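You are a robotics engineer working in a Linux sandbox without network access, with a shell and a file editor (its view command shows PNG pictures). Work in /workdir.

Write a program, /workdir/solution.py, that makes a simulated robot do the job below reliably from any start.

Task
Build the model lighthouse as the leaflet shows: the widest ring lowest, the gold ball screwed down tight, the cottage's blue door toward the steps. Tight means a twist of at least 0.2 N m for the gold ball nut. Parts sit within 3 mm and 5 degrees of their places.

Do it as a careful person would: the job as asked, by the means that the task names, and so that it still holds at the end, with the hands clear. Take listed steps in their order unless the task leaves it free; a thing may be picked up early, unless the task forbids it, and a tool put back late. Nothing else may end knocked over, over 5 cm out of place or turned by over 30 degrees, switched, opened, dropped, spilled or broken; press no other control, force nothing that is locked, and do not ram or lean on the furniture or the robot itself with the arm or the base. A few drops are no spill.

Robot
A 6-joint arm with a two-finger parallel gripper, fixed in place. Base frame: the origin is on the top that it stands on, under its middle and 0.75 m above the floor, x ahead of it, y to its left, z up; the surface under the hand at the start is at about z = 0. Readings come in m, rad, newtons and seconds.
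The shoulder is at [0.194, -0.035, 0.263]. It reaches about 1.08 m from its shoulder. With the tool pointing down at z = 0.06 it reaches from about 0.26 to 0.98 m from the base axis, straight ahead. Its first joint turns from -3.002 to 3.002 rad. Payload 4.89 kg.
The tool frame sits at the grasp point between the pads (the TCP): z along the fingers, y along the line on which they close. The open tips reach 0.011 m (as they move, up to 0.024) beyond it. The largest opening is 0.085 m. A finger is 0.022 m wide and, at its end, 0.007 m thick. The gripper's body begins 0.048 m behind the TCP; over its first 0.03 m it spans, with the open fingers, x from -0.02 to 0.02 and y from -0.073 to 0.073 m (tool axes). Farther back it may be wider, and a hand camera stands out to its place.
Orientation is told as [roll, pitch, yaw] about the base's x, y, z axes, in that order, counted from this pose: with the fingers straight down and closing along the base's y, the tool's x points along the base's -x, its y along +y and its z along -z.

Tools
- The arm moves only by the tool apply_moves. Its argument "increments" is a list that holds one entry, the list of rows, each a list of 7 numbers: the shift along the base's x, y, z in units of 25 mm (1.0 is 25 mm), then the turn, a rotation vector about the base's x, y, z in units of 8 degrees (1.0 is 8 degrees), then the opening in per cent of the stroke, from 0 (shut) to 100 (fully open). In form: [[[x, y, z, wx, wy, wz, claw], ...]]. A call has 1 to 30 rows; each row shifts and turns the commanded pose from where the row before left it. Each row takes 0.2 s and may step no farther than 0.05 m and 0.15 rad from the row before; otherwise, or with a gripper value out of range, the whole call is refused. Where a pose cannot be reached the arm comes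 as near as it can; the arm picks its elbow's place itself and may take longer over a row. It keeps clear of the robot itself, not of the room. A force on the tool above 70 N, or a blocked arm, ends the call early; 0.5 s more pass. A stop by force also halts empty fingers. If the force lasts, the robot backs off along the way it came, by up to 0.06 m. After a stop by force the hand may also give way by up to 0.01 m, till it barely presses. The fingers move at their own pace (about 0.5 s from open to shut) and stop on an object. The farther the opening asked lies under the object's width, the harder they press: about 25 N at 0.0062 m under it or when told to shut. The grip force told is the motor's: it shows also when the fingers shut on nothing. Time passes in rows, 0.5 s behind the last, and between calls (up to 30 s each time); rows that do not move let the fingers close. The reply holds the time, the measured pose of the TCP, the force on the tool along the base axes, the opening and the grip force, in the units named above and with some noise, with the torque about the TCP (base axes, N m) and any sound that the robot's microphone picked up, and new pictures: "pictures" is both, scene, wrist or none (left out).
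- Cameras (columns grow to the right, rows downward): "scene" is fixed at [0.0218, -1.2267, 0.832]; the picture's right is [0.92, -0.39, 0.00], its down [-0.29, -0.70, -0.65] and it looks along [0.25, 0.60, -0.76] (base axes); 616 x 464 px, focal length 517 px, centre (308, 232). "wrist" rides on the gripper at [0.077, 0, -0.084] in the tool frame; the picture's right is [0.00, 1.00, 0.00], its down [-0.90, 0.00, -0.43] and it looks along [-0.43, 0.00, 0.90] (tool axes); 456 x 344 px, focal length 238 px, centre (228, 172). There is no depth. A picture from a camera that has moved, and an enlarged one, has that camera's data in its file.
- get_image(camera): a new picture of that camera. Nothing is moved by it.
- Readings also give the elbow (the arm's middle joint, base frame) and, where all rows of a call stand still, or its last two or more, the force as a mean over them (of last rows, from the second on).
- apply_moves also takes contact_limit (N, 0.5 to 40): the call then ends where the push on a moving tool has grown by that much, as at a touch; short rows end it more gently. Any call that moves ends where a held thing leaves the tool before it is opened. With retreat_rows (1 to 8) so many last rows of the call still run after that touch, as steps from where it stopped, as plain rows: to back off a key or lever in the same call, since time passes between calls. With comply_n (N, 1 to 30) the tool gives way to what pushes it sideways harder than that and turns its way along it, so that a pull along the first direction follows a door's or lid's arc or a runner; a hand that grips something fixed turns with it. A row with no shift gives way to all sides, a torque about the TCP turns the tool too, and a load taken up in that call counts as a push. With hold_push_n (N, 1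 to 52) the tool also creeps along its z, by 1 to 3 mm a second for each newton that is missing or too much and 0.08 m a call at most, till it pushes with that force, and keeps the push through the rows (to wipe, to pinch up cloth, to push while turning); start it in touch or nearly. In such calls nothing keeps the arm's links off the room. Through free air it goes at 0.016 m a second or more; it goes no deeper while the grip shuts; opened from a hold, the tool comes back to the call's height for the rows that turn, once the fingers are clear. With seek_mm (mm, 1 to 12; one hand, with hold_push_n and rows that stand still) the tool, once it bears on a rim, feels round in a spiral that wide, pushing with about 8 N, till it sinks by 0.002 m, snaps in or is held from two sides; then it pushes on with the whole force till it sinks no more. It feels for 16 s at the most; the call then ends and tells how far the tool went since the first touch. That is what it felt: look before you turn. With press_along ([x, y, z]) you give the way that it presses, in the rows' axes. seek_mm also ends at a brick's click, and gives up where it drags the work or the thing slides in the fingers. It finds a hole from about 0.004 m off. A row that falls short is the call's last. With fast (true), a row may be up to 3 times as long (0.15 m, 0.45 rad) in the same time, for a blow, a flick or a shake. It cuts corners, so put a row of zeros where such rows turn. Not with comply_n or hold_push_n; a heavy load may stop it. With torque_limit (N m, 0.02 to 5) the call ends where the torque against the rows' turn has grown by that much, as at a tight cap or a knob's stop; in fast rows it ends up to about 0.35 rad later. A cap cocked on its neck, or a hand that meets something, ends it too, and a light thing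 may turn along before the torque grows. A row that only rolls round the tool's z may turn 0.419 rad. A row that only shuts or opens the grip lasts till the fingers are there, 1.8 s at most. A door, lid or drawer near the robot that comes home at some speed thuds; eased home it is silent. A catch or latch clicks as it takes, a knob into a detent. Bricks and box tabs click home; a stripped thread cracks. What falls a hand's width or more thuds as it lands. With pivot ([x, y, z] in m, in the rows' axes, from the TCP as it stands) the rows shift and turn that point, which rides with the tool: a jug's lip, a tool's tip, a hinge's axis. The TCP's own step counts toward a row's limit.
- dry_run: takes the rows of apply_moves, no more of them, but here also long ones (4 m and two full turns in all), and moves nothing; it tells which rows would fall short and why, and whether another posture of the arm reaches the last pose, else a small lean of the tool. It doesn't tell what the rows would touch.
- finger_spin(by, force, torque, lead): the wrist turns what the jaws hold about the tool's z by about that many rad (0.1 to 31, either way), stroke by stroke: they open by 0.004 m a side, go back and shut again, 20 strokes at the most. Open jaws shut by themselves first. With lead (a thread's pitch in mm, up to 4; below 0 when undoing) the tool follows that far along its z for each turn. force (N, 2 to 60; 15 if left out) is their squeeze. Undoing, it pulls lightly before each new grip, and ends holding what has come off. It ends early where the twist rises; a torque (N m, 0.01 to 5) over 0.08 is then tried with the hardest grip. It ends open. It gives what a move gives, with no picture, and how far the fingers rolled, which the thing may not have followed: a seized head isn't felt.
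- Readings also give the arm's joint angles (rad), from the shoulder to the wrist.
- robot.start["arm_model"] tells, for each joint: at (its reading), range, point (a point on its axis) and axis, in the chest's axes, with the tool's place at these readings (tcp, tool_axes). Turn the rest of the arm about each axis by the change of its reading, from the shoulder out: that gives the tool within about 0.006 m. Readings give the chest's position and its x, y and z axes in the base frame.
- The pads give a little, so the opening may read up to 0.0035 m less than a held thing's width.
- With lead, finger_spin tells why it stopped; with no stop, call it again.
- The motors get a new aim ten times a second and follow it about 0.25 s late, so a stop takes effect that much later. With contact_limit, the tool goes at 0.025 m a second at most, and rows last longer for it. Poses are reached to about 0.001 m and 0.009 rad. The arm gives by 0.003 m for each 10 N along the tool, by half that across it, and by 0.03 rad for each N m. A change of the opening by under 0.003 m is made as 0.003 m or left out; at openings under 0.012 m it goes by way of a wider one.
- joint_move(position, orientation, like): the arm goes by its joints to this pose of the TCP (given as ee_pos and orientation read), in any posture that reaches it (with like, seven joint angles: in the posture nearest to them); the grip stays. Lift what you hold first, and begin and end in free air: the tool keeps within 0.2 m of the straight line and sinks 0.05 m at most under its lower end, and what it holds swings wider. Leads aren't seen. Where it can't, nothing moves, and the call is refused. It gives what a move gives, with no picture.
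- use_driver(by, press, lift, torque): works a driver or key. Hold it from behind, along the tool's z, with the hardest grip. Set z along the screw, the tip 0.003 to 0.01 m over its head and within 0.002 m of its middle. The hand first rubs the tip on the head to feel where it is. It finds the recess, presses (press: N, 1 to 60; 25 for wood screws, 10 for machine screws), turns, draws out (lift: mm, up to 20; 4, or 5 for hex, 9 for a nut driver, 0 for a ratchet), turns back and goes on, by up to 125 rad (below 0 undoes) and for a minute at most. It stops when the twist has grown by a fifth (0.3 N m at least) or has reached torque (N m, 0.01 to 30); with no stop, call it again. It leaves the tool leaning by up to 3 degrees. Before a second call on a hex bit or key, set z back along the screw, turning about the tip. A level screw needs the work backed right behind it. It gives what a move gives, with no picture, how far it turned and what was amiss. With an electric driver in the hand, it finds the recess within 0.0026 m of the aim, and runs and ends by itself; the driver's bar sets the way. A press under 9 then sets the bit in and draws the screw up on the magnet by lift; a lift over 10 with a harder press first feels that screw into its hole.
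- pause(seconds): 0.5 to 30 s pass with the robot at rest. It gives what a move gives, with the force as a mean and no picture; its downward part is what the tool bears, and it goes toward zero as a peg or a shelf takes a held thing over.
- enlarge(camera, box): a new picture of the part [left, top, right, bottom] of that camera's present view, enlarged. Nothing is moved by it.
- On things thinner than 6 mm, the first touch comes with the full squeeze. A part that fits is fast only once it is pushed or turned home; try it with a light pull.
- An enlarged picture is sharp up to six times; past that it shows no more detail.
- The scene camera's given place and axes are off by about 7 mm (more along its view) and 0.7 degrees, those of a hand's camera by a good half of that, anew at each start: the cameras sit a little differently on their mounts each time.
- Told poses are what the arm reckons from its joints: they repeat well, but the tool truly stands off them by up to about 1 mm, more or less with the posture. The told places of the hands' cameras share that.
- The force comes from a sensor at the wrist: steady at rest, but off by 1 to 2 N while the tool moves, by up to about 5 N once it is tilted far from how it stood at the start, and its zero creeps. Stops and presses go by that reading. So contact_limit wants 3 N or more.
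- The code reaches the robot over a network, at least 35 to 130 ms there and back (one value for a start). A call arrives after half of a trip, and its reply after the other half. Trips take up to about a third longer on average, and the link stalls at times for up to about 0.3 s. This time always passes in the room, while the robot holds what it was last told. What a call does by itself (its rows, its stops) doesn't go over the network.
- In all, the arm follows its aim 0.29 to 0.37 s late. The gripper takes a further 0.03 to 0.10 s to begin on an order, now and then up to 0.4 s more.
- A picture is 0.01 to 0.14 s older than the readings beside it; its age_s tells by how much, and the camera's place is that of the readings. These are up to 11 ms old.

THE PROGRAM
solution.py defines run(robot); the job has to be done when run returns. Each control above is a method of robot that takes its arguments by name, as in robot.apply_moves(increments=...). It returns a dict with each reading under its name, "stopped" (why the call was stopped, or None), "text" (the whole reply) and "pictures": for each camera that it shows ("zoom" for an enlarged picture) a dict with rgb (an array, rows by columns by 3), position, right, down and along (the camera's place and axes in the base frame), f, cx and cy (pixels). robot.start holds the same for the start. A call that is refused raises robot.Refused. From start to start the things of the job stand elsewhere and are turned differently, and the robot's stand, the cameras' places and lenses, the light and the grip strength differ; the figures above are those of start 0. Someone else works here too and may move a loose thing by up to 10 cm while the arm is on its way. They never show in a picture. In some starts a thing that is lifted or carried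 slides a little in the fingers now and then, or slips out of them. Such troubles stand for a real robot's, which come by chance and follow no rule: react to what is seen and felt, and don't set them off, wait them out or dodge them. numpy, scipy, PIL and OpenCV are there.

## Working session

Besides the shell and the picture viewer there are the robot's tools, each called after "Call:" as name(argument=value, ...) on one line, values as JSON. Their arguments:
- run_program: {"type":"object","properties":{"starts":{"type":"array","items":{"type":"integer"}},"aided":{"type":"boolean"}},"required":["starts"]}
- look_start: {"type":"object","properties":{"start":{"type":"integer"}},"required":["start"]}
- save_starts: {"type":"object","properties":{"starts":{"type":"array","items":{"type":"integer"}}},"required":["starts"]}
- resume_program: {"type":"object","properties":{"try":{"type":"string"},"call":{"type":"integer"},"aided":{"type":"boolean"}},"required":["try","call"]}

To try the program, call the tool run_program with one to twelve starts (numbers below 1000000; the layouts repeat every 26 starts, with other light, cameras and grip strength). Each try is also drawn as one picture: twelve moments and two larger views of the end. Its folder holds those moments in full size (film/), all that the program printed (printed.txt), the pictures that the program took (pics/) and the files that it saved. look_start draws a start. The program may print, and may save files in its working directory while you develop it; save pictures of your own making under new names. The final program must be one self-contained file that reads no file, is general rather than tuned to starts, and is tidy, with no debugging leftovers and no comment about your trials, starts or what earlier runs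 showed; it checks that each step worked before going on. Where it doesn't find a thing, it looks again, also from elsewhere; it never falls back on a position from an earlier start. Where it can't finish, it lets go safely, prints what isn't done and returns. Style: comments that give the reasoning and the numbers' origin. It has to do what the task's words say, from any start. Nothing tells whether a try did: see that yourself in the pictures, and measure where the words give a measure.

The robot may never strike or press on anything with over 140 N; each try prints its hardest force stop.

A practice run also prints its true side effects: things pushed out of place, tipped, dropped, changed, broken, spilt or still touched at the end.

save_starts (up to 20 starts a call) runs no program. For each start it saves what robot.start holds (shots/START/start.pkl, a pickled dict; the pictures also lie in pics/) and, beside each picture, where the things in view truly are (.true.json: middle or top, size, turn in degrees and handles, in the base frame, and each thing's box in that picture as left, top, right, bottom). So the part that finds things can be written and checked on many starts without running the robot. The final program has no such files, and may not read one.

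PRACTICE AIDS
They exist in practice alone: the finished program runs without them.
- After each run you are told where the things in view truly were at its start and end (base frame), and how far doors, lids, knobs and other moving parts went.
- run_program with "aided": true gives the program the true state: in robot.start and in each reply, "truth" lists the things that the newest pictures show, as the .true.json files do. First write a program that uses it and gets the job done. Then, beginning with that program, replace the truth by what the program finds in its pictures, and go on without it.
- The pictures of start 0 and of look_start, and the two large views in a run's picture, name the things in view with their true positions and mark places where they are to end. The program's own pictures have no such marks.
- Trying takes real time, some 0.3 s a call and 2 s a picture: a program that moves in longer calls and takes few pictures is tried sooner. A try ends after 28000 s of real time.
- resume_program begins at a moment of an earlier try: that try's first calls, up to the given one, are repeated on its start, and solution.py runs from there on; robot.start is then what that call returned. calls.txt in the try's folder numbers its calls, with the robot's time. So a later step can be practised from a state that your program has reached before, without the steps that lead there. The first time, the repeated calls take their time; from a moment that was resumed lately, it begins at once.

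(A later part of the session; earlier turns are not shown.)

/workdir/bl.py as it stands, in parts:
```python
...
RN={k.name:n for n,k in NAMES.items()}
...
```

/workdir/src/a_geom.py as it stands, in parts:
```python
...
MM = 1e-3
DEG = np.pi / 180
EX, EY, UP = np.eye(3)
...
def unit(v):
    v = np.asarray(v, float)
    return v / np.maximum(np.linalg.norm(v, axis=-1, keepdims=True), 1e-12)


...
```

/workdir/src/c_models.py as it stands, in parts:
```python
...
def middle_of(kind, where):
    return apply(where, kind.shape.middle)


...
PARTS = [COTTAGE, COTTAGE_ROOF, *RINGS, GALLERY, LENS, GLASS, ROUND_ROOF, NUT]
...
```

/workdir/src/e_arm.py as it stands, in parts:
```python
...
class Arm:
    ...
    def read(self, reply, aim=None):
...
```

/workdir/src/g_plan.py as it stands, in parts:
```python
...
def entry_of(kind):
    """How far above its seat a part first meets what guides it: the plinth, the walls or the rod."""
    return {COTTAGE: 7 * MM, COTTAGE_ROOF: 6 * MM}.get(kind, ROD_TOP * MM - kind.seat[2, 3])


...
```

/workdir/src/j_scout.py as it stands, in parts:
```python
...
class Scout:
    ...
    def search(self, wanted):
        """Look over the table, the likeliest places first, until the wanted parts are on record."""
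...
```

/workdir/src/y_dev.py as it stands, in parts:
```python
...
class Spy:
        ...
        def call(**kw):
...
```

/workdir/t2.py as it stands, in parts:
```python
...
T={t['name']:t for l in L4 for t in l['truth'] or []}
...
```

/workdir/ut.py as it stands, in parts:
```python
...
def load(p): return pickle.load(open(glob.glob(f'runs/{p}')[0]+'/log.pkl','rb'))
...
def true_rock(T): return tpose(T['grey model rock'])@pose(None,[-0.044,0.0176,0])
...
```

View /workdir/runs/022_start138/film.png

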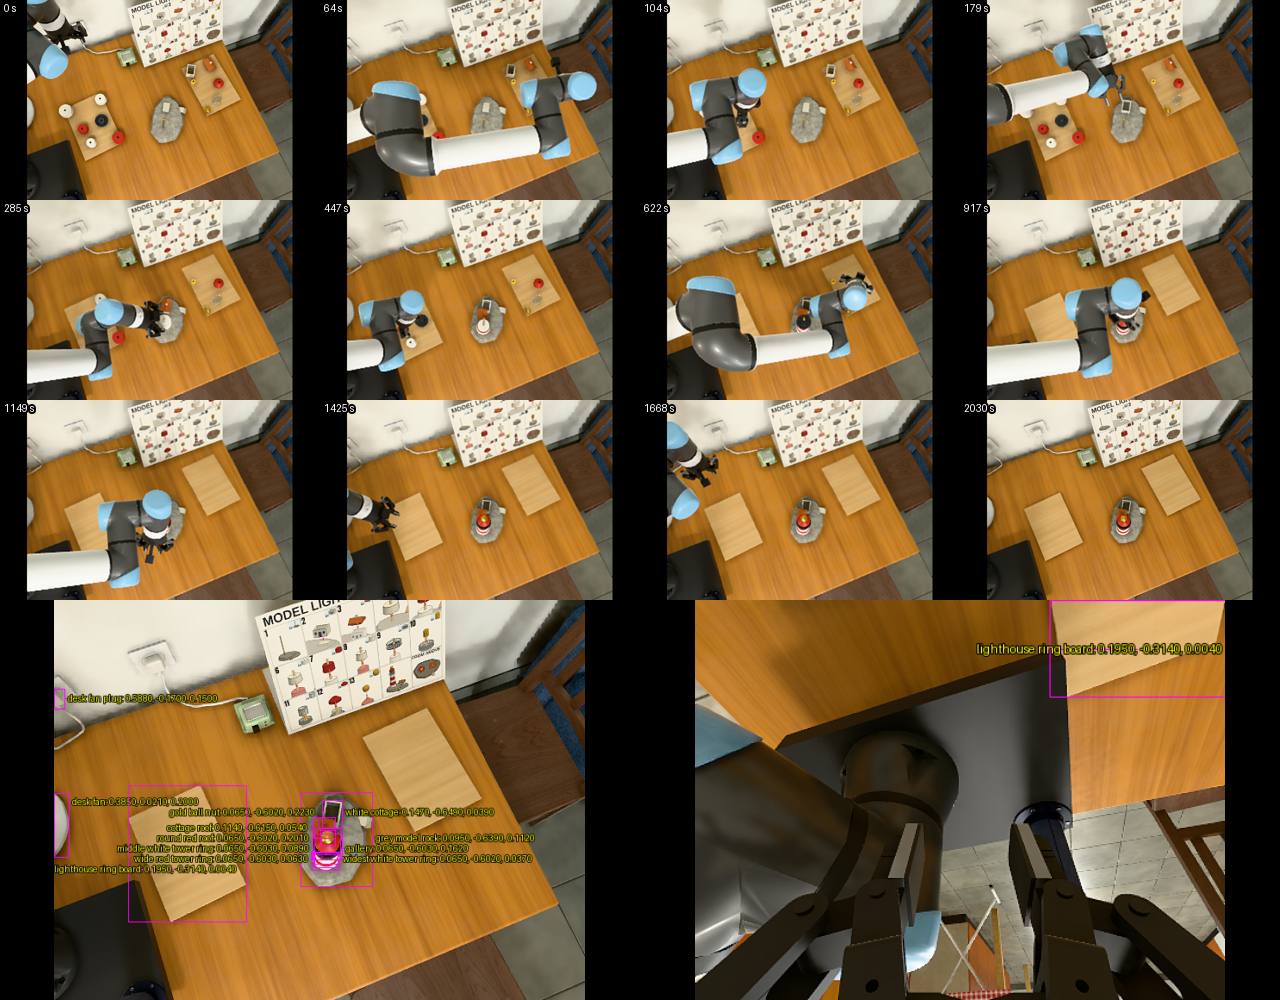

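```bash
cd /workdir && sed -n 39,219p runs/022_start138/notes.txt | grep -v "spot\|vs truth\|before\|first" | cut -c1-170; sed -n 105,112p runs/022_start138/calls.txt
```

```text
== cottage roof call 76 t 178.7
inspect cottage roof 0.86 [271.7, -927.0, 25.4] tilt 0.0 [0.1, -0.3, 0.4]
plan cottage roof 0.9 0.0 lean 15 tip [0.0, 0.2, 6.4] flaw 0.13 cost 0.00 open 12
  shut 58.0 58.0 31.3 [0.8, -0.7, -0.5] [0.2, -0.3, 0.6]
  hold 0.36 0.75 [-1.0, 0.7, 0.4] across 0.9 turned 0.96 opening 58.0
  sight 0.88 0.88 [-0.7, 0.7, 0.3] 0.04 [0.0, -0.0, 0.0]
  hold 0.6 0.75 [0.1, -0.4, 0.5] across 0.6 turned 0.14 opening 58.0
  hold 0.41 0.72 [0.5, -0.8, 0.3] across 0.9 turned 0.55 opening 58.0
  hold 0.63 0.69 [-0.1, 0.5, 0.2] across 0.5 turned 0.05 opening 58.0
  down True left 0.3 [0.6, -0.1] [0.6, -0.6, 0.7] 58.0
  seated 0.76 0.97 [-0.2, -0.4, -0.1] 0.55 0.65
== widest white ring call 109 t 227.2
inspect widest white ring 0.81 [298.2, -223.9, 22.0] tilt 0.0 [0.4, 0.2, 0.6]
plan widest white ring 0.9 0.0 lean 35 tip [1.7, 0.0, 9.6] flaw 0.31 cost 0.49 open 12
  shut 57.6 59.1 27.8 [-0.4, 0.3, 0.2] [-0.3, -0.2, -0.3]
  hold 0.76 0.76 [0.1, -0.0, 0.1] across 0.1 turned 0.01 opening 57.6
  sight 0.67 1.0 [-0.0, -1.0, -0.8] 0.0 [0.5, -0.2, -0.3]
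  hold 0.59 0.74 [0.6, -0.1, 0.1] across 0.5 turned 0.13 opening 57.6
  hold 0.73 0.73 [0.0, 0.0, 0.0] across 0.1 turned 0.01 opening 57.6
  down True left 199.0 [0.1, 0.3] [0.7, -1.2, -2.4] 57.6
  hold 0.14 0.76 [-0.6, -0.3, -0.3] across 0.7 turned 6.9 opening 57.6
  seek  left 120.3 [1.7, 1.5] [0.8, -0.9, -2.4] 57.6
  down True left 1.4 [1.7, 1.4] [1.0, -1.4, -1.4] 57.6
  seated 0.77 0.95 [0.3, -0.5, 0.7] 0.04 0.04
== wide red ring call 145 t 302.6
inspect wide red ring 0.81 [98.0, -404.9, 20.6] tilt 0.0 [-0.3, -0.4, -0.4]
plan wide red ring 0.9 0.0 lean 35 tip [1.7, 0.0, 9.6] flaw 0.31 cost 0.20 open 12
  shut 52.8 54.5 27.2 [0.5, -0.7, -0.7] [-0.1, 0.1, -0.1]
  hold 0.71 0.71 [-0.2, 0.0, -0.1] across 0.3 turned 0.04 opening 52.8
  sight 0.71 1.0 [-1.7, -1.7, -1.1] 0.0 [0.2, -0.9, -0.6]
  hold 0.78 0.78 [-0.0, -0.0, -0.0] across 0.0 turned 0.04 opening 52.8
  hold 0.72 0.72 [-0.1, 0.0, -0.1] across 0.2 turned 0.01 opening 52.8
  down True left 172.3 [-0.7, -0.3] [0.8, -1.1, -0.9] 52.4
  hold 0.09 0.78 [-1.0, 0.2, 0.5] across 0.5 turned 7.82 opening 52.4
  seek it sank and bears again, or is held from two sides; the commanded pose i left 159.8 [1.0, 1.9] [0.5, -2.0, -0.5] 52.4
  down True left 0.5 [1.0, 2.1] [0.9, -1.2, -1.3] 52.4
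  seated 0.66 0.95 [-0.4, -0.0, -0.2] 0.2 0.2
== middle white ring call 181 t 366.8
inspect middle white ring 0.78 [293.3, -385.9, 21.5] tilt 0.0 [0.6, 0.2, 0.4]
plan middle white ring 0.9 0.0 lean 35 tip [1.7, 0.0, 9.6] flaw 0.31 cost 0.02 open 12
  shut 47.6 49.9 26.7 [0.6, -1.5, -2.3] [-0.1, 0.0, 0.4]
  hold 0.72 0.72 [-0.1, 0.0, -0.1] across 0.2 turned 0.02 opening 47.6
  sight 0.71 1.0 [-0.4, -0.7, -1.1] 0.0 [0.5, -0.7, -0.5]
  hold 0.76 0.76 [-0.0, 0.0, -0.1] across 0.0 turned 0.02 opening 47.6
  hold 0.75 0.75 [-0.0, 0.1, -0.0] across 0.1 turned 0.02 opening 47.6
  down True left 147.2 [-0.4, -0.3] [0.8, -1.8, -1.0] 47.6
  hold 0.29 0.78 [-0.3, 0.1, -0.4] across 0.5 turned 2.6 opening 47.6
  seek it sank and bears again, or is held from two sides; the commanded pose i left 133.6 [0.4, 2.7] [0.6, -1.7, -1.6] 47.6
  down True left 0.8 [0.8, 2.7] [0.3, -1.6, -0.6] 47.6
  seated 0.8 0.95 [0.3, -0.5, 1.1] 0.32 0.32
== narrow red ring call 217 t 429.6
inspect narrow red ring 0.81 [190.7, -270.4, 20.7] tilt 0.0 [-0.2, -0.1, -0.0]
plan narrow red ring 0.9 0.0 lean -25 tip [-0.7, 0.0, 10.5] flaw 0.22 cost 0.01 open 12
  shut 43.2 45.3 27.7 [-0.4, 1.2, 1.1] [-0.3, 0.1, 0.0]
  hold 0.7 0.7 [0.1, -0.0, 0.0] across 0.1 turned 0.01 opening 43.2
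  sight 0.77 1.0 [-0.2, 0.5, -2.1] 0.0 [1.6, 0.2, -1.0]
  hold 0.69 0.69 [-0.1, 0.1, -0.1] across 0.2 turned 0.05 opening 43.2
  hold 0.59 0.74 [-0.0, -0.3, -0.5] across 0.5 turned 0.58 opening 43.2
  down True left -0.6 [0.0, -0.7] [-0.3, 0.3, 2.8] 43.2
  seated 0.76 0.95 [-0.3, -0.0, -0.4] 0.46 0.46
== narrowest white ring call 246 t 485.0
inspect narrowest white ring 0.77 [119.7, -287.2, 21.4] tilt 0.0 [-0.2, -0.1, 0.6]
plan narrowest white ring 0.9 0.0 lean -25 tip [-0.7, 0.0, 8.5] flaw 0.22 cost 0.04 open 12
  shut 38.4 40.7 27.5 [-1.1, 0.7, 1.3] [-0.3, -0.4, -0.3]
  hold 0.7 0.7 [-0.1, -0.1, -0.1] across 0.1 turned 0.04 opening 38.4
  sight 0.75 1.0 [-0.0, 0.3, -1.2] 0.0 [1.0, 0.0, -0.1]
  hold 0.53 0.66 [1.3, -0.3, -2.1] across 0.4 turned 1.41 opening 38.4
  hold 0.54 0.63 [1.4, -0.4, -2.1] across 0.4 turned 1.25 opening 38.4
  down True left 82.1 [-0.1, -0.2] [-0.3, 0.8, 2.3] 38.4
  hold 0.51 0.62 [1.1, -0.4, -2.0] across 0.5 turned 1.43 opening 38.4
  seek  left 5.6 [-0.2, -0.7] [-0.7, 1.1, 1.2] 38.4
  down True left 1.1 [-0.1, -1.0] [-0.7, 1.3, 2.2] 38.4
  seated 0.83 0.94 [1.5, -0.1, 0.9] 0.48 0.49
== gallery call 282 t 553.2
inspect gallery 0.66 [198.9, -358.0, 16.1] tilt 0.0 [-0.1, -0.1, -0.4]
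plan gallery 0.9 0.0 lean 0 tip [0.0, 0.0, 6.0] flaw 1.05 cost 0.01 open 12
  shut 57.2 57.0 30.8 [0.0, -0.2, 0.4] [-0.0, 0.3, 0.1]
  hold 0.56 0.56 [0.0, -0.1, 0.0] across 0.1 turned 0.01 opening 57.2
  sight 0.8 1.0 [-1.3, 0.3, -0.3] 0.0 [-0.1, -0.1, -0.6]
  hold 0.59 0.59 [-0.0, -0.0, -0.0] across 0.0 turned 0.01 opening 57.2
  hold 0.52 0.61 [-0.1, -0.4, 0.3] across 0.5 turned 0.11 opening 57.2
  down True left 0.8 [-0.2, -0.6] [-0.3, 0.2, 1.2] 57.2
  seated 0.54 0.95 [-0.1, 0.3, 0.6] 0.3 0.3
== lens call 313 t 609.0
inspect lens 0.83 [216.3, -814.7, 20.0] tilt 0.0 [0.2, -0.1, 0.8]
plan lens 0.9 0.0 lean 0 tip [0.0, 0.0, 10.0] flaw 0.30 cost 0.01 open 12
  shut 20.0 20.4 29.7 [-0.1, -0.2, 0.5] [-0.0, 0.2, 0.4]
  hold 0.73 0.73 [0.1, -0.1, 0.1] across 0.2 turned 0.05 opening 19.6
  sight 0.74 0.76 [0.2, 0.4, 1.0] 0.0 [-0.3, 0.0, 0.7]
  hold 0.66 0.66 [0.2, -0.1, 0.1] across 0.2 turned 0.05 opening 19.6
  hold 0.57 0.65 [0.8, -0.4, -0.8] across 0.5 turned 0.11 opening 19.6
  down True left 46.9 [-0.2, -0.5] [0.2, -0.7, -0.1] 19.6
  hold 0.46 0.73 [1.0, -0.3, -0.6] across 0.6 turned 1.26 opening 19.6
  seek it sank and bears again, or is held from two sides; the commanded pose i left 1.1 [-0.3, 0.7] [1.0, -1.9, -0.1] 19.6
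  down True left 1.0 [-0.5, 0.4] [0.2, 0.0, 0.7] 19.6
  seated 0.69 0.93 [0.8, 0.4, 1.0] 0.43 0.43
== lantern glass call 350 t 674.6
inspect lantern glass 0.57 [98.1, -880.9, 25.4] tilt 0.0 [-0.5, -0.9, 0.1]
plan lantern glass 0.9 0.0 lean 0 tip [0.0, 0.0, 16.0] flaw 0.00 cost 0.02 open 12
  shut 38.0 37.8 31.2 [0.2, -0.1, 0.8] [0.1, -0.4, 0.2]
  hold 0.4 0.61 [-0.2, 0.5, -0.4] across 0.6 turned 0.24 opening 38.0
  sight 0.71 0.76 [-0.9, -0.5, 0.6] 0.0 [-0.1, 0.1, 0.2]
  hold 0.55 0.55 [-0.0, 0.0, -0.0] across 0.1 turned 0.02 opening 38.0
  hold 0.54 0.54 [-0.0, 0.1, -0.0] across 0.1 turned 0.03 opening 38.0
  down True left 2.1 [0.3, -0.2] [-0.1, 0.3, 1.2] 37.6
  seated 0.48 0.97 [1.6, -0.8, 1.4] 0.33 0.33
== round roof call 382 t 725.5
inspect round roof 0.76 [170.1, -926.5, 18.3] tilt 0.0 [0.2, -0.3, -0.6]
restage [284.7, -491.0, 0.0] round roof 0.9 0.0 lean 15 tip [5.0, 0.0, 4.7] flaw 1.48 cost 0.38 open 12
  shut 48.0 48.0 30.7 [0.4, -0.7, 0.2] [0.4, -0.5, 0.5]
  hold 0.71 0.71 [-0.1, -0.0, -0.1] across 0.2 turned 0.02 opening 48.0
  hold 0.68 0.68 [-0.1, 0.0, -0.0] across 0.1 turned 0.02 opening 48.0
  set down [0.1, -0.4, 0.6] [0.4, -1.1, -0.5]
inspect round roof 0.77 [284.3, -492.5, 10.4] tilt 0.0 [0.2, 0.0, -0.2]
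plan round roof 0.9 0.0 lean 0 tip [0.0, 0.0, 2.0] flaw 0.30 cost 0.55 open 12
  shut 47.6 48.0 30.2 [-0.2, 0.4, 0.6] [-0.2, 0.4, 0.4]
  hold 0.72 0.72 [0.2, -0.0, 0.1] across 0.2 turned 0.03 opening 47.6
  sight 0.72 1.0 [-1.5, 1.3, 1.3] 0.0 [-0.1, 0.5, 1.0]
  hold 0.68 0.68 [0.1, -0.0, 0.1] across 0.2 turned 0.03 opening 47.6
  hold 0.64 0.64 [0.2, -0.1, 0.1] across 0.2 turned 0.03 opening 47.6
  down True left 0.9 [-0.0, -0.4] [0.1, 0.3, 1.0] 47.6
  seated 0.65 0.96 [0.1, 0.4, 0.2] 1.43 1.43
== gold ball nut call 434 t 806.5
inspect gold ball nut 0.73 [66.5, -823.1, 18.8] tilt 0.0 [0.1, 0.5, -1.8]
plan gold ball nut 0.9 0.0 lean 0 tip [0.0, 0.0, 5.0] flaw 0.00 cost 0.01 open 12
  shut 25.6 26.0 29.1 [0.2, 0.0, -0.2] [-0.3, 0.7, 0.1]
  hold 0.85 0.85 [0.0, 0.2, -0.0] across 0.2 turned 0.0 opening 25.6
  sight 0.77 0.63 [-0.1, -0.3, 1.4] 0.0 [-0.4, -0.1, 0.6]
  hold 0.65 0.76 [0.8, -0.4, -1.1] across 0.4 turned 0.0 opening 25.6
  hold 0.67 0.75 [0.9, -0.1, -1.2] across 0.1 turned 0.0 opening 25.6
  down True left -0.5 [-0.2, -0.4] [0.2, -0.6, 0.8] 25.6
  spin [-0.3, -0.1, 3.3] ['fingers rolled: 18.326', 'strokes: 7'] 916.8
  spin [-0.6, -0.2, -0.9] ['fingers rolled: 15.708', 'strokes: 6'] 979.0
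  spin [-0.5, 0.7, -2.6] ['strokes: 5', 'stopped: the twist at the wrist rose to the torque asked for'] 1023.2
  seated 0.67 1.0 [0.3, 3.3, 1.7] 3.72 3.74
  seated 0.27 0.97 [-3.1, -1.3, 0.2] 1.73 2.12
    door 1 [0.86]
    door -1 [-0.23]
    door -1 [0.01]
    door 1 [-0.23]
  seated 0.76 0.96 [0.2, -1.4, 0.2] 0.13 0.63
== cottage roof call 478 t 1046.8
  seated 0.17 0.8 [12.9, -2.3, -2.9] 1.05 5.49
105 221.2 s apply_moves
106 223.8 s apply_moves
107 223.9 s enlarge
108 227.2 s apply_moves
109 227.3 s enlarge
110 231.8 s apply_moves
111 231.9 s get_image
112 232.5 s enlarge
```

```bash
cd /workdir && sed -n 126,218p runs/022_start138/calls.txt | awk '{printf "%s:%s%s ", $1,$2,($4=="apply_moves"?"":"("substr($4,1,3)")")}'; cp solution.py v/sol022.py; cat > solution.py <<'E'
def run(robot):
    r = robot.get_image(camera="scene")
    for t in r["truth"]:
        if any(w in t["name"] for w in ("rock", "cottage", "wide", "middle")):
            print(t["name"], t["centre"], t["yaw"], t["tilt"])
    print(robot.start["text"])
E
```

```text
126:260.3 127:260.4(enl) 128:262.3 129:262.4(enl) 130:264.7 131:264.8(enl) 132:266.2 133:267.4 134:268.5 135:268.6(enl) 136:284.6 137:290.4 138:291.5 139:292.7 140:293.9 141:295.4 142:297.2 143:297.3(enl) 144:302.6 145:302.7(enl) 146:308.9 147:309.0(get) 148:309.6(enl) 149:313.1 150:313.2(enl) 151:318.1 152:321.2 153:321.4(enl) 154:322.5 155:325.3 156:326.5 157:326.6(enl) 158:328.4 159:328.6(enl) 160:332.6 161:332.8(enl) 162:334.6 163:334.7(enl) 164:336.6 165:336.6(enl) 166:338.6 167:338.7(enl) 168:340.1 169:341.2 170:342.4 171:342.5(enl) 172:347.3 173:348.4 174:349.5 175:357.0 176:358.1 177:359.7 178:361.5 179:361.6(enl) 180:366.8 181:366.9(enl) 182:370.9 183:371.0(get) 184:371.9(enl) 185:375.4 186:375.5(enl) 187:379.7 188:383.6 189:383.7(enl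) 190:384.9 191:387.6 192:388.8 193:389.0(enl) 194:390.8 195:390.9(enl) 196:395.4 197:395.5(enl) 198:397.3 199:397.4(enl) 200:399.3 201:399.4(enl) 202:401.4 203:401.5(enl) 204:402.9 205:404.0 206:405.1 207:405.2(enl) 208:411.7 209:418.1 210:419.2 211:420.3 212:421.5 213:423.1 214:424.8 215:424.9(enl) 216:429.6 217:429.8(enl) 218:433.9 
```

Call:
resume_program(try="022_start138", call=168, aided=true)

```text
start 138: the program ran to its end; ended at 340 s after 1 calls; force stops 0; side effects: lh ring is still touched; picture: runs/023_start138/film.png
truly, at the start (base frame, m): grey model rock middle [0.096, -0.641, 0.112], turned -30.0 degrees; widest white tower ring middle [0.299, -0.223, 0.021], turned -150.0 degrees; wide red tower ring middle [0.098, -0.405, 0.021], turned 134.0 degrees; middle white tower ring middle [0.294, -0.385, 0.021], turned 7.0 degrees; narrow red tower ring middle [0.191, -0.271, 0.021], turned -85.0 degrees; narrowest white tower ring middle [0.12, -0.287, 0.021], turned 163.0 degrees; gallery middle [0.199, -0.358, 0.016], turned -85.0 degrees; yellow lens middle [0.216, -0.815, 0.02], turned 169.0 degrees; lantern glass middle [0.097, -0.882, 0.024], turned 172.0 degrees; round red roof middle [0.17, -0.927, 0.019], turned -97.0 degrees; white cottage middle [0.272, -0.826, 0.023], turned 149.0 degrees; cottage roof middle [0.271, -0.927, 0.025], turned 5.0 degrees; gold ball nut middle [0.067, -0.823, 0.02], turned 111.0 degrees; mosquito mat heater plug middle [0.588, -0.4, 0.15], turned -90.0 degrees; desk fan plug middle [0.588, -0.17, 0.15], turned -90.0 degrees; mosquito mat heater cord middle [0.546, -0.45, 0.027]
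truly, at the end (base frame, m): grey model rock middle [0.096, -0.641, 0.112], turned -30.0 degrees; widest white tower ring middle [0.066, -0.604, 0.037], turned 71.0 degrees; wide red tower ring middle [0.064, -0.607, 0.236], turned 158.0 degrees; yellow lens middle [0.216, -0.815, 0.02], turned 169.0 degrees; lantern glass middle [0.097, -0.882, 0.024], turned 172.0 degrees; round red roof middle [0.17, -0.927, 0.019], turned -97.0 degrees; white cottage middle [0.147, -0.651, 0.039], turned -30.0 degrees; cottage roof middle [0.148, -0.651, 0.065], turned -30.0 degrees; gold ball nut middle [0.067, -0.823, 0.02], turned 111.0 degrees; lighthouse ring board middle [0.195, -0.314, 0.004], turned -85.0 degrees; lighthouse parts board middle [0.183, -0.893, 0.004], turned -85.0 degrees; mosquito heater switch middle [0.41, -0.56, 0.025], turned to -7.0 degrees (shut -7.0, open 7.0); mosquito mat heater middle [0.458, -0.57, 0.028], turned -90.0 degrees
truly, parts that move: mosquito heater switch turns from -7 (shut) to 7 (open) degrees: -7 at the start, -7 to -7 on the way, -7 at the end
grey model rock [0.096, -0.641, 0.112] -30.0 0
widest white tower ring [0.066, -0.604, 0.037] 71.0 0
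wide red tower ring [0.064, -0.607, 0.236] 158.0 5
middle white tower ring [0.294, -0.385, 0.021] 7.0 0
cottage roof [0.148, -0.651, 0.065] -30.0 0
time: 340.1
ee_pos: [0.0674, -0.5954, 0.2494]
orientation: [-0.012, -0.616, -1.815]
ft_force: [0.8, -1.3, -1.7]
wrist_torque: [0.05, 0.14, -0.1]
opening: 0.0528
grip_force: 27.5
joint angles: [-1.77, 0.227, 0.0, 2.169, 3.011, 1.609, 0.038]
elbow: [0.048, -0.0952, 0.677]
joints allow a turn about the tool's z of: [2.967, -2.967]
chest position: [-0.0, -0.0, 0.2631]
chest axes: [[1.0, 0.0, 0.0], [0.0, 1.0, 0.0], [0.0, 0.0, 1.0]]
stopped in row 1: the force on the tool changed by as much as was asked; the commanded pose now lies on the row's line, as far along as the tool got
```

Call:
resume_program(try="022_start138", call=204, aided=true)

```text
start 138: the program ran to its end; ended at 403 s after 1 calls; force stops 0; side effects: lh ring is still touched; picture: runs/024_start138/film.png
truly, at the start (base frame, m): grey model rock middle [0.096, -0.641, 0.112], turned -30.0 degrees; widest white tower ring middle [0.299, -0.223, 0.021], turned -150.0 degrees; wide red tower ring middle [0.098, -0.405, 0.021], turned 134.0 degrees; middle white tower ring middle [0.294, -0.385, 0.021], turned 7.0 degrees; narrow red tower ring middle [0.191, -0.271, 0.021], turned -85.0 degrees; narrowest white tower ring middle [0.12, -0.287, 0.021], turned 163.0 degrees; gallery middle [0.199, -0.358, 0.016], turned -85.0 degrees; yellow lens middle [0.216, -0.815, 0.02], turned 169.0 degrees; lantern glass middle [0.097, -0.882, 0.024], turned 172.0 degrees; round red roof middle [0.17, -0.927, 0.019], turned -97.0 degrees; white cottage middle [0.272, -0.826, 0.023], turned 149.0 degrees; cottage roof middle [0.271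, -0.927, 0.025], turned 5.0 degrees; gold ball nut middle [0.067, -0.823, 0.02], turned 111.0 degrees; mosquito mat heater plug middle [0.588, -0.4, 0.15], turned -90.0 degrees; desk fan plug middle [0.588, -0.17, 0.15], turned -90.0 degrees; mosquito mat heater cord middle [0.546, -0.45, 0.027]
truly, at the end (base frame, m): grey model rock middle [0.096, -0.641, 0.112], turned -30.0 degrees; widest white tower ring middle [0.066, -0.603, 0.037], turned 71.0 degrees; wide red tower ring middle [0.066, -0.604, 0.063], turned 156.0 degrees; middle white tower ring middle [0.064, -0.607, 0.236], turned -24.0 degrees; yellow lens middle [0.216, -0.815, 0.02], turned 169.0 degrees; lantern glass middle [0.097, -0.882, 0.024], turned 172.0 degrees; round red roof middle [0.17, -0.927, 0.019], turned -97.0 degrees; white cottage middle [0.148, -0.651, 0.039], turned -30.0 degrees; cottage roof middle [0.115, -0.617, 0.054], turned -30.0 degrees; gold ball nut middle [0.067, -0.823, 0.02], turned 111.0 degrees; lighthouse ring board middle [0.195, -0.314, 0.004], turned -85.0 degrees; lighthouse parts board middle [0.183, -0.893, 0.004], turned -85.0 degrees; mosquito heater switch middle [0.41, -0.56, 0.025], turned to -7.0 degrees (shut -7.0, open 7.0); mosquito mat heater middle [0.458, -0.57, 0.028], turned -90.0 degrees
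truly, parts that move: mosquito heater switch turns from -7 (shut) to 7 (open) degrees: -7 at the start, -7 to -7 on the way, -7 at the end
grey model rock [0.096, -0.641, 0.112] -30.0 0
widest white tower ring [0.066, -0.603, 0.037] 71.0 0
wide red tower ring [0.066, -0.604, 0.063] 156.0 0
middle white tower ring [0.064, -0.607, 0.236] -24.0 2
white cottage [0.148, -0.651, 0.039] -30.0 0
cottage roof [0.115, -0.617, 0.054] -30.0 59
time: 402.9
ee_pos: [0.0674, -0.5948, 0.2517]
orientation: [0.003, -0.613, -1.832]
ft_force: [0.4, -1.2, -1.5]
wrist_torque: [-0.08, 0.15, -0.08]
opening: 0.0476
grip_force: 27.4
joint angles: [-1.772, 0.218, 0.0, 2.169, 3.0, 1.602, 0.049]
elbow: [0.048, -0.0922, 0.678]
joints allow a turn about the tool's z of: [2.967, -2.967]
chest position: [-0.0, -0.0, 0.2631]
chest axes: [[1.0, 0.0, 0.0], [0.0, 1.0, 0.0], [0.0, 0.0, 1.0]]
stopped in row 1: the force on the tool changed by as much as was asked; the commanded pose now lies on the row's line, as far along as the tool got
```

Call:
resume_program(try="022_start138", call=175, aided=true)

```text
start 138: the program ran to its end; ended at 357 s after 1 calls; force stops 0; side effects: lh ring is still touched; picture: runs/025_start138/film.png
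truly, at the start (base frame, m): grey model rock middle [0.096, -0.641, 0.112], turned -30.0 degrees; widest white tower ring middle [0.299, -0.223, 0.021], turned -150.0 degrees; wide red tower ring middle [0.098, -0.405, 0.021], turned 134.0 degrees; middle white tower ring middle [0.294, -0.385, 0.021], turned 7.0 degrees; narrow red tower ring middle [0.191, -0.271, 0.021], turned -85.0 degrees; narrowest white tower ring middle [0.12, -0.287, 0.021], turned 163.0 degrees; gallery middle [0.199, -0.358, 0.016], turned -85.0 degrees; yellow lens middle [0.216, -0.815, 0.02], turned 169.0 degrees; lantern glass middle [0.097, -0.882, 0.024], turned 172.0 degrees; round red roof middle [0.17, -0.927, 0.019], turned -97.0 degrees; white cottage middle [0.272, -0.826, 0.023], turned 149.0 degrees; cottage roof middle [0.271, -0.927, 0.025], turned 5.0 degrees; gold ball nut middle [0.067, -0.823, 0.02], turned 111.0 degrees; mosquito mat heater plug middle [0.588, -0.4, 0.15], turned -90.0 degrees; desk fan plug middle [0.588, -0.17, 0.15], turned -90.0 degrees; mosquito mat heater cord middle [0.546, -0.45, 0.027]
truly, at the end (base frame, m): grey model rock middle [0.096, -0.641, 0.112], turned -30.0 degrees; widest white tower ring middle [0.066, -0.603, 0.037], turned 71.0 degrees; wide red tower ring middle [0.066, -0.604, 0.063], turned 157.0 degrees; middle white tower ring middle [0.294, -0.385, 0.021], turned 7.0 degrees; narrow red tower ring middle [0.191, -0.271, 0.021], turned -85.0 degrees; narrowest white tower ring middle [0.12, -0.287, 0.021], turned 163.0 degrees; gallery middle [0.199, -0.358, 0.016], turned -85.0 degrees; yellow lens middle [0.216, -0.815, 0.02], turned 169.0 degrees; lantern glass middle [0.097, -0.882, 0.024], turned 172.0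 degrees; round red roof middle [0.17, -0.927, 0.019], turned -97.0 degrees; white cottage middle [0.148, -0.65, 0.039], turned -30.0 degrees; cottage roof middle [0.117, -0.623, 0.063], turned -24.0 degrees; gold ball nut middle [0.067, -0.823, 0.02], turned 111.0 degrees; lighthouse ring board middle [0.195, -0.314, 0.004], turned -85.0 degrees; lighthouse parts board middle [0.183, -0.893, 0.004], turned -85.0 degrees; mosquito heater switch middle [0.41, -0.56, 0.025], turned to -7.0 degrees (shut -7.0, open 7.0)
truly, parts that move: mosquito heater switch turns from -7 (shut) to 7 (open) degrees: -7 at the start, -7 to -7 on the way, -7 at the end
grey model rock [0.096, -0.641, 0.112] -30.0 0
widest white tower ring [0.066, -0.603, 0.037] 71.0 0
wide red tower ring [0.066, -0.604, 0.063] 157.0 1
middle white tower ring [0.294, -0.385, 0.021] 7.0 0
white cottage [0.148, -0.65, 0.039] -30.0 0
cottage roof [0.117, -0.623, 0.063] -24.0 41
time: 357.0
ee_pos: [0.0688, -0.5932, 0.077]
orientation: [-0.007, -0.613, -1.817]
ft_force: [0.9, -1.2, -1.3]
wrist_torque: [-0.06, 0.18, -0.08]
opening: 0.0524
grip_force: 26.9
joint angles: [-1.77, 0.665, 0.0, 2.227, 3.505, 1.606, 0.038]
elbow: [0.015, -0.2592, 0.597]
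joints allow a turn about the tool's z of: [2.967, -2.967]
chest position: [-0.0, -0.0, 0.2631]
chest axes: [[1.0, 0.0, 0.0], [0.0, 1.0, 0.0], [0.0, 0.0, 1.0]]
stopped in row 10: the force on the tool changed by as much as was asked; the commanded pose now lies on the row's line, as far along as the tool got
```

```bash
cd /workdir && cat > solution.py <<'E'
def show(robot, r0):
    r = robot.get_image(camera="scene")
    print(r0["ee_pos"], r0["ft_force"], r0["wrist_torque"], (r0["stopped"] or "")[:18], [(t["name"][:9], t["centre"], t["tilt"]) for t in r["truth"] if any(w in t["name"] for w in ("rock", "cottage roof", "wide red"))])
def run(robot):
    show(robot, robot.start)
    z = robot.start["ee_pos"][2]
    for k in range(8):
        r = robot.apply_moves(increments=[[[0, 0, -0.8, 0, 0, 0, 52.4]]], contact_limit=5)
        show(robot, r)
E
```

```text
(no output)
```

Call:
resume_program(try="022_start138", call=174, aided=true)

```text
start 138: the program ran to its end; ended at 363 s after 17 calls; force stops 0; side effects: lh ring is still touched; picture: runs/026_start138/film.png
truly, at the start (base frame, m): grey model rock middle [0.096, -0.641, 0.112], turned -30.0 degrees; widest white tower ring middle [0.299, -0.223, 0.021], turned -150.0 degrees; wide red tower ring middle [0.098, -0.405, 0.021], turned 134.0 degrees; middle white tower ring middle [0.294, -0.385, 0.021], turned 7.0 degrees; narrow red tower ring middle [0.191, -0.271, 0.021], turned -85.0 degrees; narrowest white tower ring middle [0.12, -0.287, 0.021], turned 163.0 degrees; gallery middle [0.199, -0.358, 0.016], turned -85.0 degrees; yellow lens middle [0.216, -0.815, 0.02], turned 169.0 degrees; lantern glass middle [0.097, -0.882, 0.024], turned 172.0 degrees;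 round red roof middle [0.17, -0.927, 0.019], turned -97.0 degrees; white cottage middle [0.272, -0.826, 0.023], turned 149.0 degrees; cottage roof middle [0.271, -0.927, 0.025], turned 5.0 degrees; gold ball nut middle [0.067, -0.823, 0.02], turned 111.0 degrees; mosquito mat heater plug middle [0.588, -0.4, 0.15], turned -90.0 degrees; desk fan plug middle [0.588, -0.17, 0.15], turned -90.0 degrees; mosquito mat heater cord middle [0.546, -0.45, 0.027]
truly, at the end (base frame, m): grey model rock middle [0.096, -0.641, 0.112], turned -30.0 degrees; widest white tower ring middle [0.066, -0.603, 0.037], turned 71.0 degrees; wide red tower ring middle [0.066, -0.604, 0.063], turned 157.0 degrees; middle white tower ring middle [0.294, -0.385, 0.021], turned 7.0 degrees; narrow red tower ring middle [0.191, -0.271, 0.021], turned -85.0 degrees; narrowest white tower ring middle [0.12, -0.287, 0.021], turned 163.0 degrees; gallery middle [0.199, -0.358, 0.016], turned -85.0 degrees; yellow lens middle [0.216, -0.815, 0.02], turned 169.0 degrees; lantern glass middle [0.097, -0.882, 0.024], turned 172.0 degrees; round red roof middle [0.17, -0.927, 0.019], turned -97.0 degrees; white cottage middle [0.148, -0.65, 0.039], turned -30.0 degrees; cottage roof middle [0.117, -0.623, 0.063], turned -23.0 degrees; gold ball nut middle [0.067, -0.823, 0.02], turned 111.0 degrees; lighthouse ring board middle [0.195, -0.314, 0.004], turned -85.0 degrees; lighthouse parts board middle [0.183, -0.893, 0.004], turned -85.0 degrees; mosquito heater switch middle [0.41, -0.56, 0.025], turned to -7.0 degrees (shut -7.0, open 7.0)
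truly, parts that move: mosquito heater switch turns from -7 (shut) to 7 (open) degrees: -7 at the start, -7 to -7 on the way, -7 at the end
[0.0686, -0.5932, 0.2356] [0.9, -1.4, -2.4] [0.01, 0.16, -0.12] stopped in row 1:  [('grey mode', [0.096, -0.641, 0.112], 0), ('wide red ', [0.066, -0.605, 0.222], 5), ('cottage r', [0.115, -0.624, 0.064], 29)]
[0.069, -0.5931, 0.2162] [1.2, -0.5, -1.5] [0.02, 0.11, -0.07]  [('grey mode', [0.096, -0.641, 0.112], 0), ('wide red ', [0.066, -0.604, 0.203], 1), ('cottage r', [0.115, -0.624, 0.064], 29)]
[0.069, -0.5932, 0.1961] [0.8, -1.2, -2.0] [0.0, 0.13, -0.09]  [('grey mode', [0.096, -0.641, 0.112], 0), ('wide red ', [0.066, -0.604, 0.183], 1), ('cottage r', [0.115, -0.624, 0.064], 29)]
[0.069, -0.5932, 0.176] [1.0, -1.2, -2.4] [-0.02, 0.16, -0.1]  [('grey mode', [0.096, -0.641, 0.112], 0), ('wide red ', [0.066, -0.604, 0.162], 1), ('cottage r', [0.115, -0.624, 0.064], 29)]
[0.069, -0.5934, 0.1563] [1.2, -1.5, -1.6] [0.09, 0.16, -0.12]  [('grey mode', [0.096, -0.641, 0.112], 0), ('wide red ', [0.066, -0.604, 0.143], 1), ('cottage r', [0.115, -0.624, 0.064], 29)]
[0.0689, -0.5932, 0.1361] [0.7, -1.5, -2.1] [0.04, 0.12, -0.09]  [('grey mode', [0.096, -0.641, 0.112], 0), ('wide red ', [0.066, -0.604, 0.122], 1), ('cottage r', [0.115, -0.624, 0.064], 29)]
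[0.069, -0.5933, 0.1162] [0.9, -1.3, -2.2] [0.04, 0.14, -0.1]  [('grey mode', [0.096, -0.641, 0.112], 0), ('wide red ', [0.066, -0.604, 0.103], 1), ('cottage r', [0.115, -0.624, 0.064], 29)]
[0.069, -0.5931, 0.0958] [0.6, -1.4, -2.4] [0.02, 0.13, -0.08]  [('grey mode', [0.096, -0.641, 0.112], 0), ('wide red ', [0.066, -0.604, 0.082], 1), ('cottage r', [0.115, -0.624, 0.064], 29)]
[0.0687, -0.593, 0.0766] [0.7, -1.6, -0.4] [0.01, 0.17, -0.09]  [('grey mode', [0.096, -0.641, 0.112], 0), ('wide red ', [0.066, -0.604, 0.063], 1), ('cottage r', [0.117, -0.623, 0.063], 41)]
```

```bash
cd /workdir && cat > solution.py <<'E'
def show(robot, r0):
    r = robot.get_image(camera="scene")
    print(r0["time"], r0["ee_pos"], r0["ft_force"], r0["wrist_torque"], (r0["stopped"] or "")[:18], [(t["name"][:9], t["centre"], t["tilt"]) for t in r["truth"] if any(w in t["name"] for w in ("rock", "cottage roof", "wide red"))])
def run(robot):
    r = robot.apply_moves(increments=[[[0, 0, 0, 0, 0, 0, 52.4]]])
    show(robot, r)
    r = robot.apply_moves(increments=[[[0, 0, 0, 0, 0, 0, 52.4]] * 6], hold_push_n=6, seek_mm=3, press_along=[0, 0, -1])
    show(robot, r); print(r["text"].split("\n")[-3:])
    for k in range(3):
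        r = robot.apply_moves(increments=[[[0, 0, -0.8, 0, 0, 0, 52.4]]], contact_limit=5)
        show(robot, r)
E
```

```text
(no output)
```

Call:
resume_program(try="022_start138", call=170, aided=true)

```text
start 138: the program ran to its end; ended at 351 s after 10 calls; force stops 0; side effects: lh ring is still touched; picture: runs/027_start138/film.png
truly, at the start (base frame, m): grey model rock middle [0.096, -0.641, 0.112], turned -30.0 degrees; widest white tower ring middle [0.299, -0.223, 0.021], turned -150.0 degrees; wide red tower ring middle [0.098, -0.405, 0.021], turned 134.0 degrees; middle white tower ring middle [0.294, -0.385, 0.021], turned 7.0 degrees; narrow red tower ring middle [0.191, -0.271, 0.021], turned -85.0 degrees; narrowest white tower ring middle [0.12, -0.287, 0.021], turned 163.0 degrees; gallery middle [0.199, -0.358, 0.016], turned -85.0 degrees; yellow lens middle [0.216, -0.815, 0.02], turned 169.0 degrees; lantern glass middle [0.097, -0.882, 0.024], turned 172.0 degrees; round red roof middle [0.17, -0.927, 0.019], turned -97.0 degrees; white cottage middle [0.272, -0.826, 0.023], turned 149.0 degrees; cottage roof middle [0.271, -0.927, 0.025], turned 5.0 degrees; gold ball nut middle [0.067, -0.823, 0.02], turned 111.0 degrees; mosquito mat heater plug middle [0.588, -0.4, 0.15], turned -90.0 degrees; desk fan plug middle [0.588, -0.17, 0.15], turned -90.0 degrees; mosquito mat heater cord middle [0.546, -0.45, 0.027]
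truly, at the end (base frame, m): grey model rock middle [0.096, -0.641, 0.112], turned -30.0 degrees; widest white tower ring middle [0.066, -0.604, 0.037], turned 71.0 degrees; wide red tower ring middle [0.066, -0.605, 0.223], turned 158.0 degrees; yellow lens middle [0.216, -0.815, 0.02], turned 169.0 degrees; lantern glass middle [0.097, -0.882, 0.024], turned 172.0 degrees; round red roof middle [0.17, -0.927, 0.019], turned -97.0 degrees; white cottage middle [0.148, -0.65, 0.039], turned -30.0 degrees; cottage roof middle [0.011, -0.465, 0.017], turned 130.0 degrees; gold ball nut middle [0.067, -0.823, 0.02], turned 111.0 degrees; lighthouse ring board middle [0.195, -0.314, 0.004], turned -85.0 degrees; lighthouse parts board middle [0.183, -0.893, 0.004], turned -85.0 degrees; mosquito heater switch middle [0.41, -0.56, 0.025], turned to -7.0 degrees (shut -7.0, open 7.0); mosquito mat heater middle [0.458, -0.57, 0.028], turned -90.0 degrees
truly, parts that move: mosquito heater switch turns from -7 (shut) to 7 (open) degrees: -7 at the start, -7 to -7 on the way, -7 at the end
343.4 [0.0674, -0.5956, 0.249] [1.1, -1.3, -1.8] [0.01, 0.16, -0.11]  [('grey mode', [0.096, -0.641, 0.112], 0), ('wide red ', [0.064, -0.607, 0.235], 8), ('cottage r', [0.148, -0.651, 0.065], 0)]
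347.4 [0.0685, -0.5937, 0.2381] [0.5, -1.3, -1.5] [-0.05, 0.12, -0.05] stopped in row 6:  [('grey mode', [0.096, -0.641, 0.112], 0), ('wide red ', [0.066, -0.605, 0.225], 9), ('cottage r', [0.011, -0.465, 0.017], 0)]
['chest position: [-0.0, -0.0, 0.2631]', 'chest axes: [[1.0, 0.0, 0.0], [0.0, 1.0, 0.0], [0.0, 0.0, 1.0]]', 'stopped in row 6: it sank and bears again, or is held from two sides; the commanded pose is now the measured one']
348.7 [0.0686, -0.5936, 0.2377] [0.8, -0.9, -2.4] [-0.03, 0.13, -0.1] stopped in row 1:  [('grey mode', [0.096, -0.641, 0.112], 0), ('wide red ', [0.066, -0.605, 0.225], 7), ('cottage r', [0.011, -0.465, 0.017], 0)]
350.0 [0.0686, -0.5935, 0.2359] [0.8, -2.5, -0.7] [0.03, 0.17, -0.11] stopped in row 1:  [('grey mode', [0.096, -0.641, 0.112], 0), ('wide red ', [0.066, -0.605, 0.223], 7), ('cottage r', [0.011, -0.465, 0.017], 0)]
351.2 [0.0686, -0.5935, 0.2359] [0.4, -1.8, -0.7] [-0.05, 0.14, -0.07] stopped in row 1:  [('grey mode', [0.096, -0.641, 0.112], 0), ('wide red ', [0.066, -0.605, 0.223], 7), ('cottage r', [0.011, -0.465, 0.017], 0)]
```

```bash
cd /workdir && cp v/sol022.py solution.py && cat > w8.py <<'E'
exec(open('bl.py').read())
import re
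rows=[]
for run in sorted(glob.glob('runs/02[012]_start*')+glob.glob('runs/019_start*')):
    try: L=load(run[5:])
    except Exception: continue
    txt=open(run+'/notes.txt').read()
    for k in PARTS[2:]:
        m=re.search(r'^== %s call.*?(?=^==|\Z)'%k.name,txt,re.M|re.S)
        if not m or 'MISHAP' in m[0]: continue
        first=re.findall(r'first (\S+) \[(.*?)\] depth (\S+)',m[0])
        down=re.findall(r'(?:down \w+|rubs) left (\S+)',m[0])
        es=[e for e in L['log'] if e['kind']==k.name and e['stack'][:4]==['zoom','see','slid','fit_on']]
        if not es or not first or not down: continue
        e=es[-1]; T={t['name']:t for t in e['truth']}
        for o in L['log']:
            if o['n']<=e['n'] and o['n']>e['n']-10:
                for t in o['truth']:
                    if 'rock' in t['name']: T[t['name']]=t
        if RN[k.name] not in T or 'grey model rock' not in T: continue
        tool=e['tool']; lat=unit(tool[:3,1]*[1,1,0]); dep=np.cross(lat,UP)
        inh=middle_of(k,tool@e['held'][1])-T[RN[k.name]]['centre']
        rod=e['rock'][:3,3]-true_rock(T)[:3,3]
        lean=np.arctan2(tool[:3,2]@dep,-tool[2,2])/DEG
        rows.append((run[5:],k.name,round(lean),inh@dep/MM,inh@lat/MM,rod@dep/MM,rod@lat/MM,float(first[-1][2]),float(down[0])-entry_of(k)/MM,e['rock'][:2,:2].T@rod[:2]/MM))
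pickle.dump(rows,open('v/aim.pkl','wb'))
E
OMP_NUM_THREADS=1 timeout 560 python3 -u w8.py; cat > w9b.py <<'E'
import pickle,numpy as np,collections
np.set_printoptions(precision=2,suppress=True,linewidth=170)
rows=pickle.load(open('v/aim.pkl','rb')); print(len(rows), np.mean([r[9] for r in rows],0))
D=collections.defaultdict(list)
for r in rows: D[(r[1],int(round(r[2]/12.5)*12.5))].append(r[3:9])
for k in sorted(D):
    a=np.array(D[k])
    if len(a)<6: continue
    miss=a[:,2]-a[:,0]; ml=a[:,3]-a[:,1]
    s,c=np.polyfit(a[:,4],miss,1)
    print(k,len(a),'mean',a[:,:5].mean(0),'sd',a[:,:5].std(0),'miss dep %.2f+-%.2f lat %.2f+-%.2f'%(miss.mean(),miss.std(),ml.mean(),ml.std()),'slope %.2f c %.2f res %.2f'%(s,c,(miss-s*a[:,4]).std()),'end',(a[:,5]>-5).sum())
E
python3 w9b.py
```

```text
348 [-0.65 -0.48]
('gallery', -50) 6 mean [ 0.35  0.3  -1.28 -0.03 -0.28] sd [0.18 0.45 0.65 0.59 0.68] miss dep -1.63+-0.59 lat -0.34+-0.68 slope 0.24 c -1.56 res 0.57 end 2
('gallery', -37) 11 mean [ 0.41 -0.15 -0.61  0.23 -0.07] sd [0.38 0.54 0.66 0.75 0.19] miss dep -1.02+-0.84 lat 0.38+-1.01 slope 3.13 c -0.79 res 0.60 end 3
('gallery', 0) 7 mean [-0.08  0.25 -0.88  0.26 -0.04] sd [0.53 0.45 0.52 0.68 0.22] miss dep -0.80+-0.30 lat 0.01+-0.97 slope -0.86 c -0.84 res 0.24 end 0
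('gallery', 12) 8 mean [ 0.53  0.17 -0.29  0.25 -0.47] sd [1.28 0.52 0.88 0.94 1.87] miss dep -0.82+-1.60 lat 0.08+-0.88 slope 0.77 c -0.45 res 0.71 end 1
('gold ball nut', 0) 21 mean [-0.18  0.18 -0.97 -0.29 -2.  ] sd [0.77 0.6  0.68 0.63 0.93] miss dep -0.79+-0.52 lat -0.47+-0.76 slope 0.16 c -0.47 res 0.49 end 0
('lantern glass', 0) 15 mean [-2.03  0.1  -1.   -0.12  0.13] sd [0.46 0.55 0.63 0.56 0.46] miss dep 1.03+-0.62 lat -0.22+-0.78 slope 1.03 c 0.90 res 0.39 end 0
('lantern glass', 12) 18 mean [-2.44  0.16 -0.8   0.06  0.9 ] sd [0.44 0.64 0.83 0.7  0.35] miss dep 1.65+-0.92 lat -0.10+-0.62 slope 0.14 c 1.52 res 0.92 end 0
('lens', 0) 34 mean [-1.17  0.15 -0.66 -0.09  0.16] sd [0.55 0.46 0.72 0.64 0.32] miss dep 0.51+-0.74 lat -0.24+-0.64 slope 0.52 c 0.43 res 0.72 end 0
('middle white ring', 37) 35 mean [-1.67  0.11 -0.23  0.29  0.03] sd [0.71 0.49 0.93 0.74 0.24] miss dep 1.44+-0.94 lat 0.19+-0.71 slope 0.85 c 1.42 res 0.91 end 14
('narrow red ring', -25) 36 mean [ 0.31  0.14 -0.82  0.13  0.18] sd [0.51 0.53 0.7  0.79 0.29] miss dep -1.13+-0.74 lat -0.01+-0.81 slope -0.48 c -1.04 res 0.73 end 3
('narrowest white ring', -25) 32 mean [-0.01  0.08 -0.79  0.03  0.42] sd [0.45 0.48 0.75 0.75 0.6 ] miss dep -0.77+-0.81 lat -0.05+-0.75 slope 0.21 c -0.86 res 0.80 end 0
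('round roof', 0) 32 mean [-0.34  0.08 -0.58  0.19 -0.58] sd [0.59 0.47 0.75 0.61 0.21] miss dep -0.24+-0.64 lat 0.12+-0.76 slope -0.60 c -0.59 res 0.62 end 0
('wide red ring', -50) 19 mean [ 0.24  0.09 -0.72  0.38  0.15] sd [0.49 0.5  0.73 0.6  0.39] miss dep -0.96+-0.71 lat 0.30+-0.71 slope 0.07 c -0.97 res 0.71 end 5
('wide red ring', 37) 16 mean [-1.12  0.06  0.17  0.24 -0.09] sd [0.69 0.35 1.04 0.91 0.33] miss dep 1.29+-0.95 lat 0.19+-0.97 slope -0.47 c 1.25 res 0.94 end 6
('widest white ring', -50) 12 mean [ 0.16 -0.07 -0.14  0.42  0.64] sd [0.77 0.28 1.05 0.9  0.27] miss dep -0.30+-1.35 lat 0.49+-0.89 slope -1.41 c 0.61 res 1.30 end 4
('widest white ring', 37) 25 mean [-1.68  0.24 -0.48  0.12 -0.02] sd [0.85 0.5  0.99 0.63 0.27] miss dep 1.20+-0.87 lat -0.12+-0.65 slope 1.83 c 1.24 res 0.72 end 10
```

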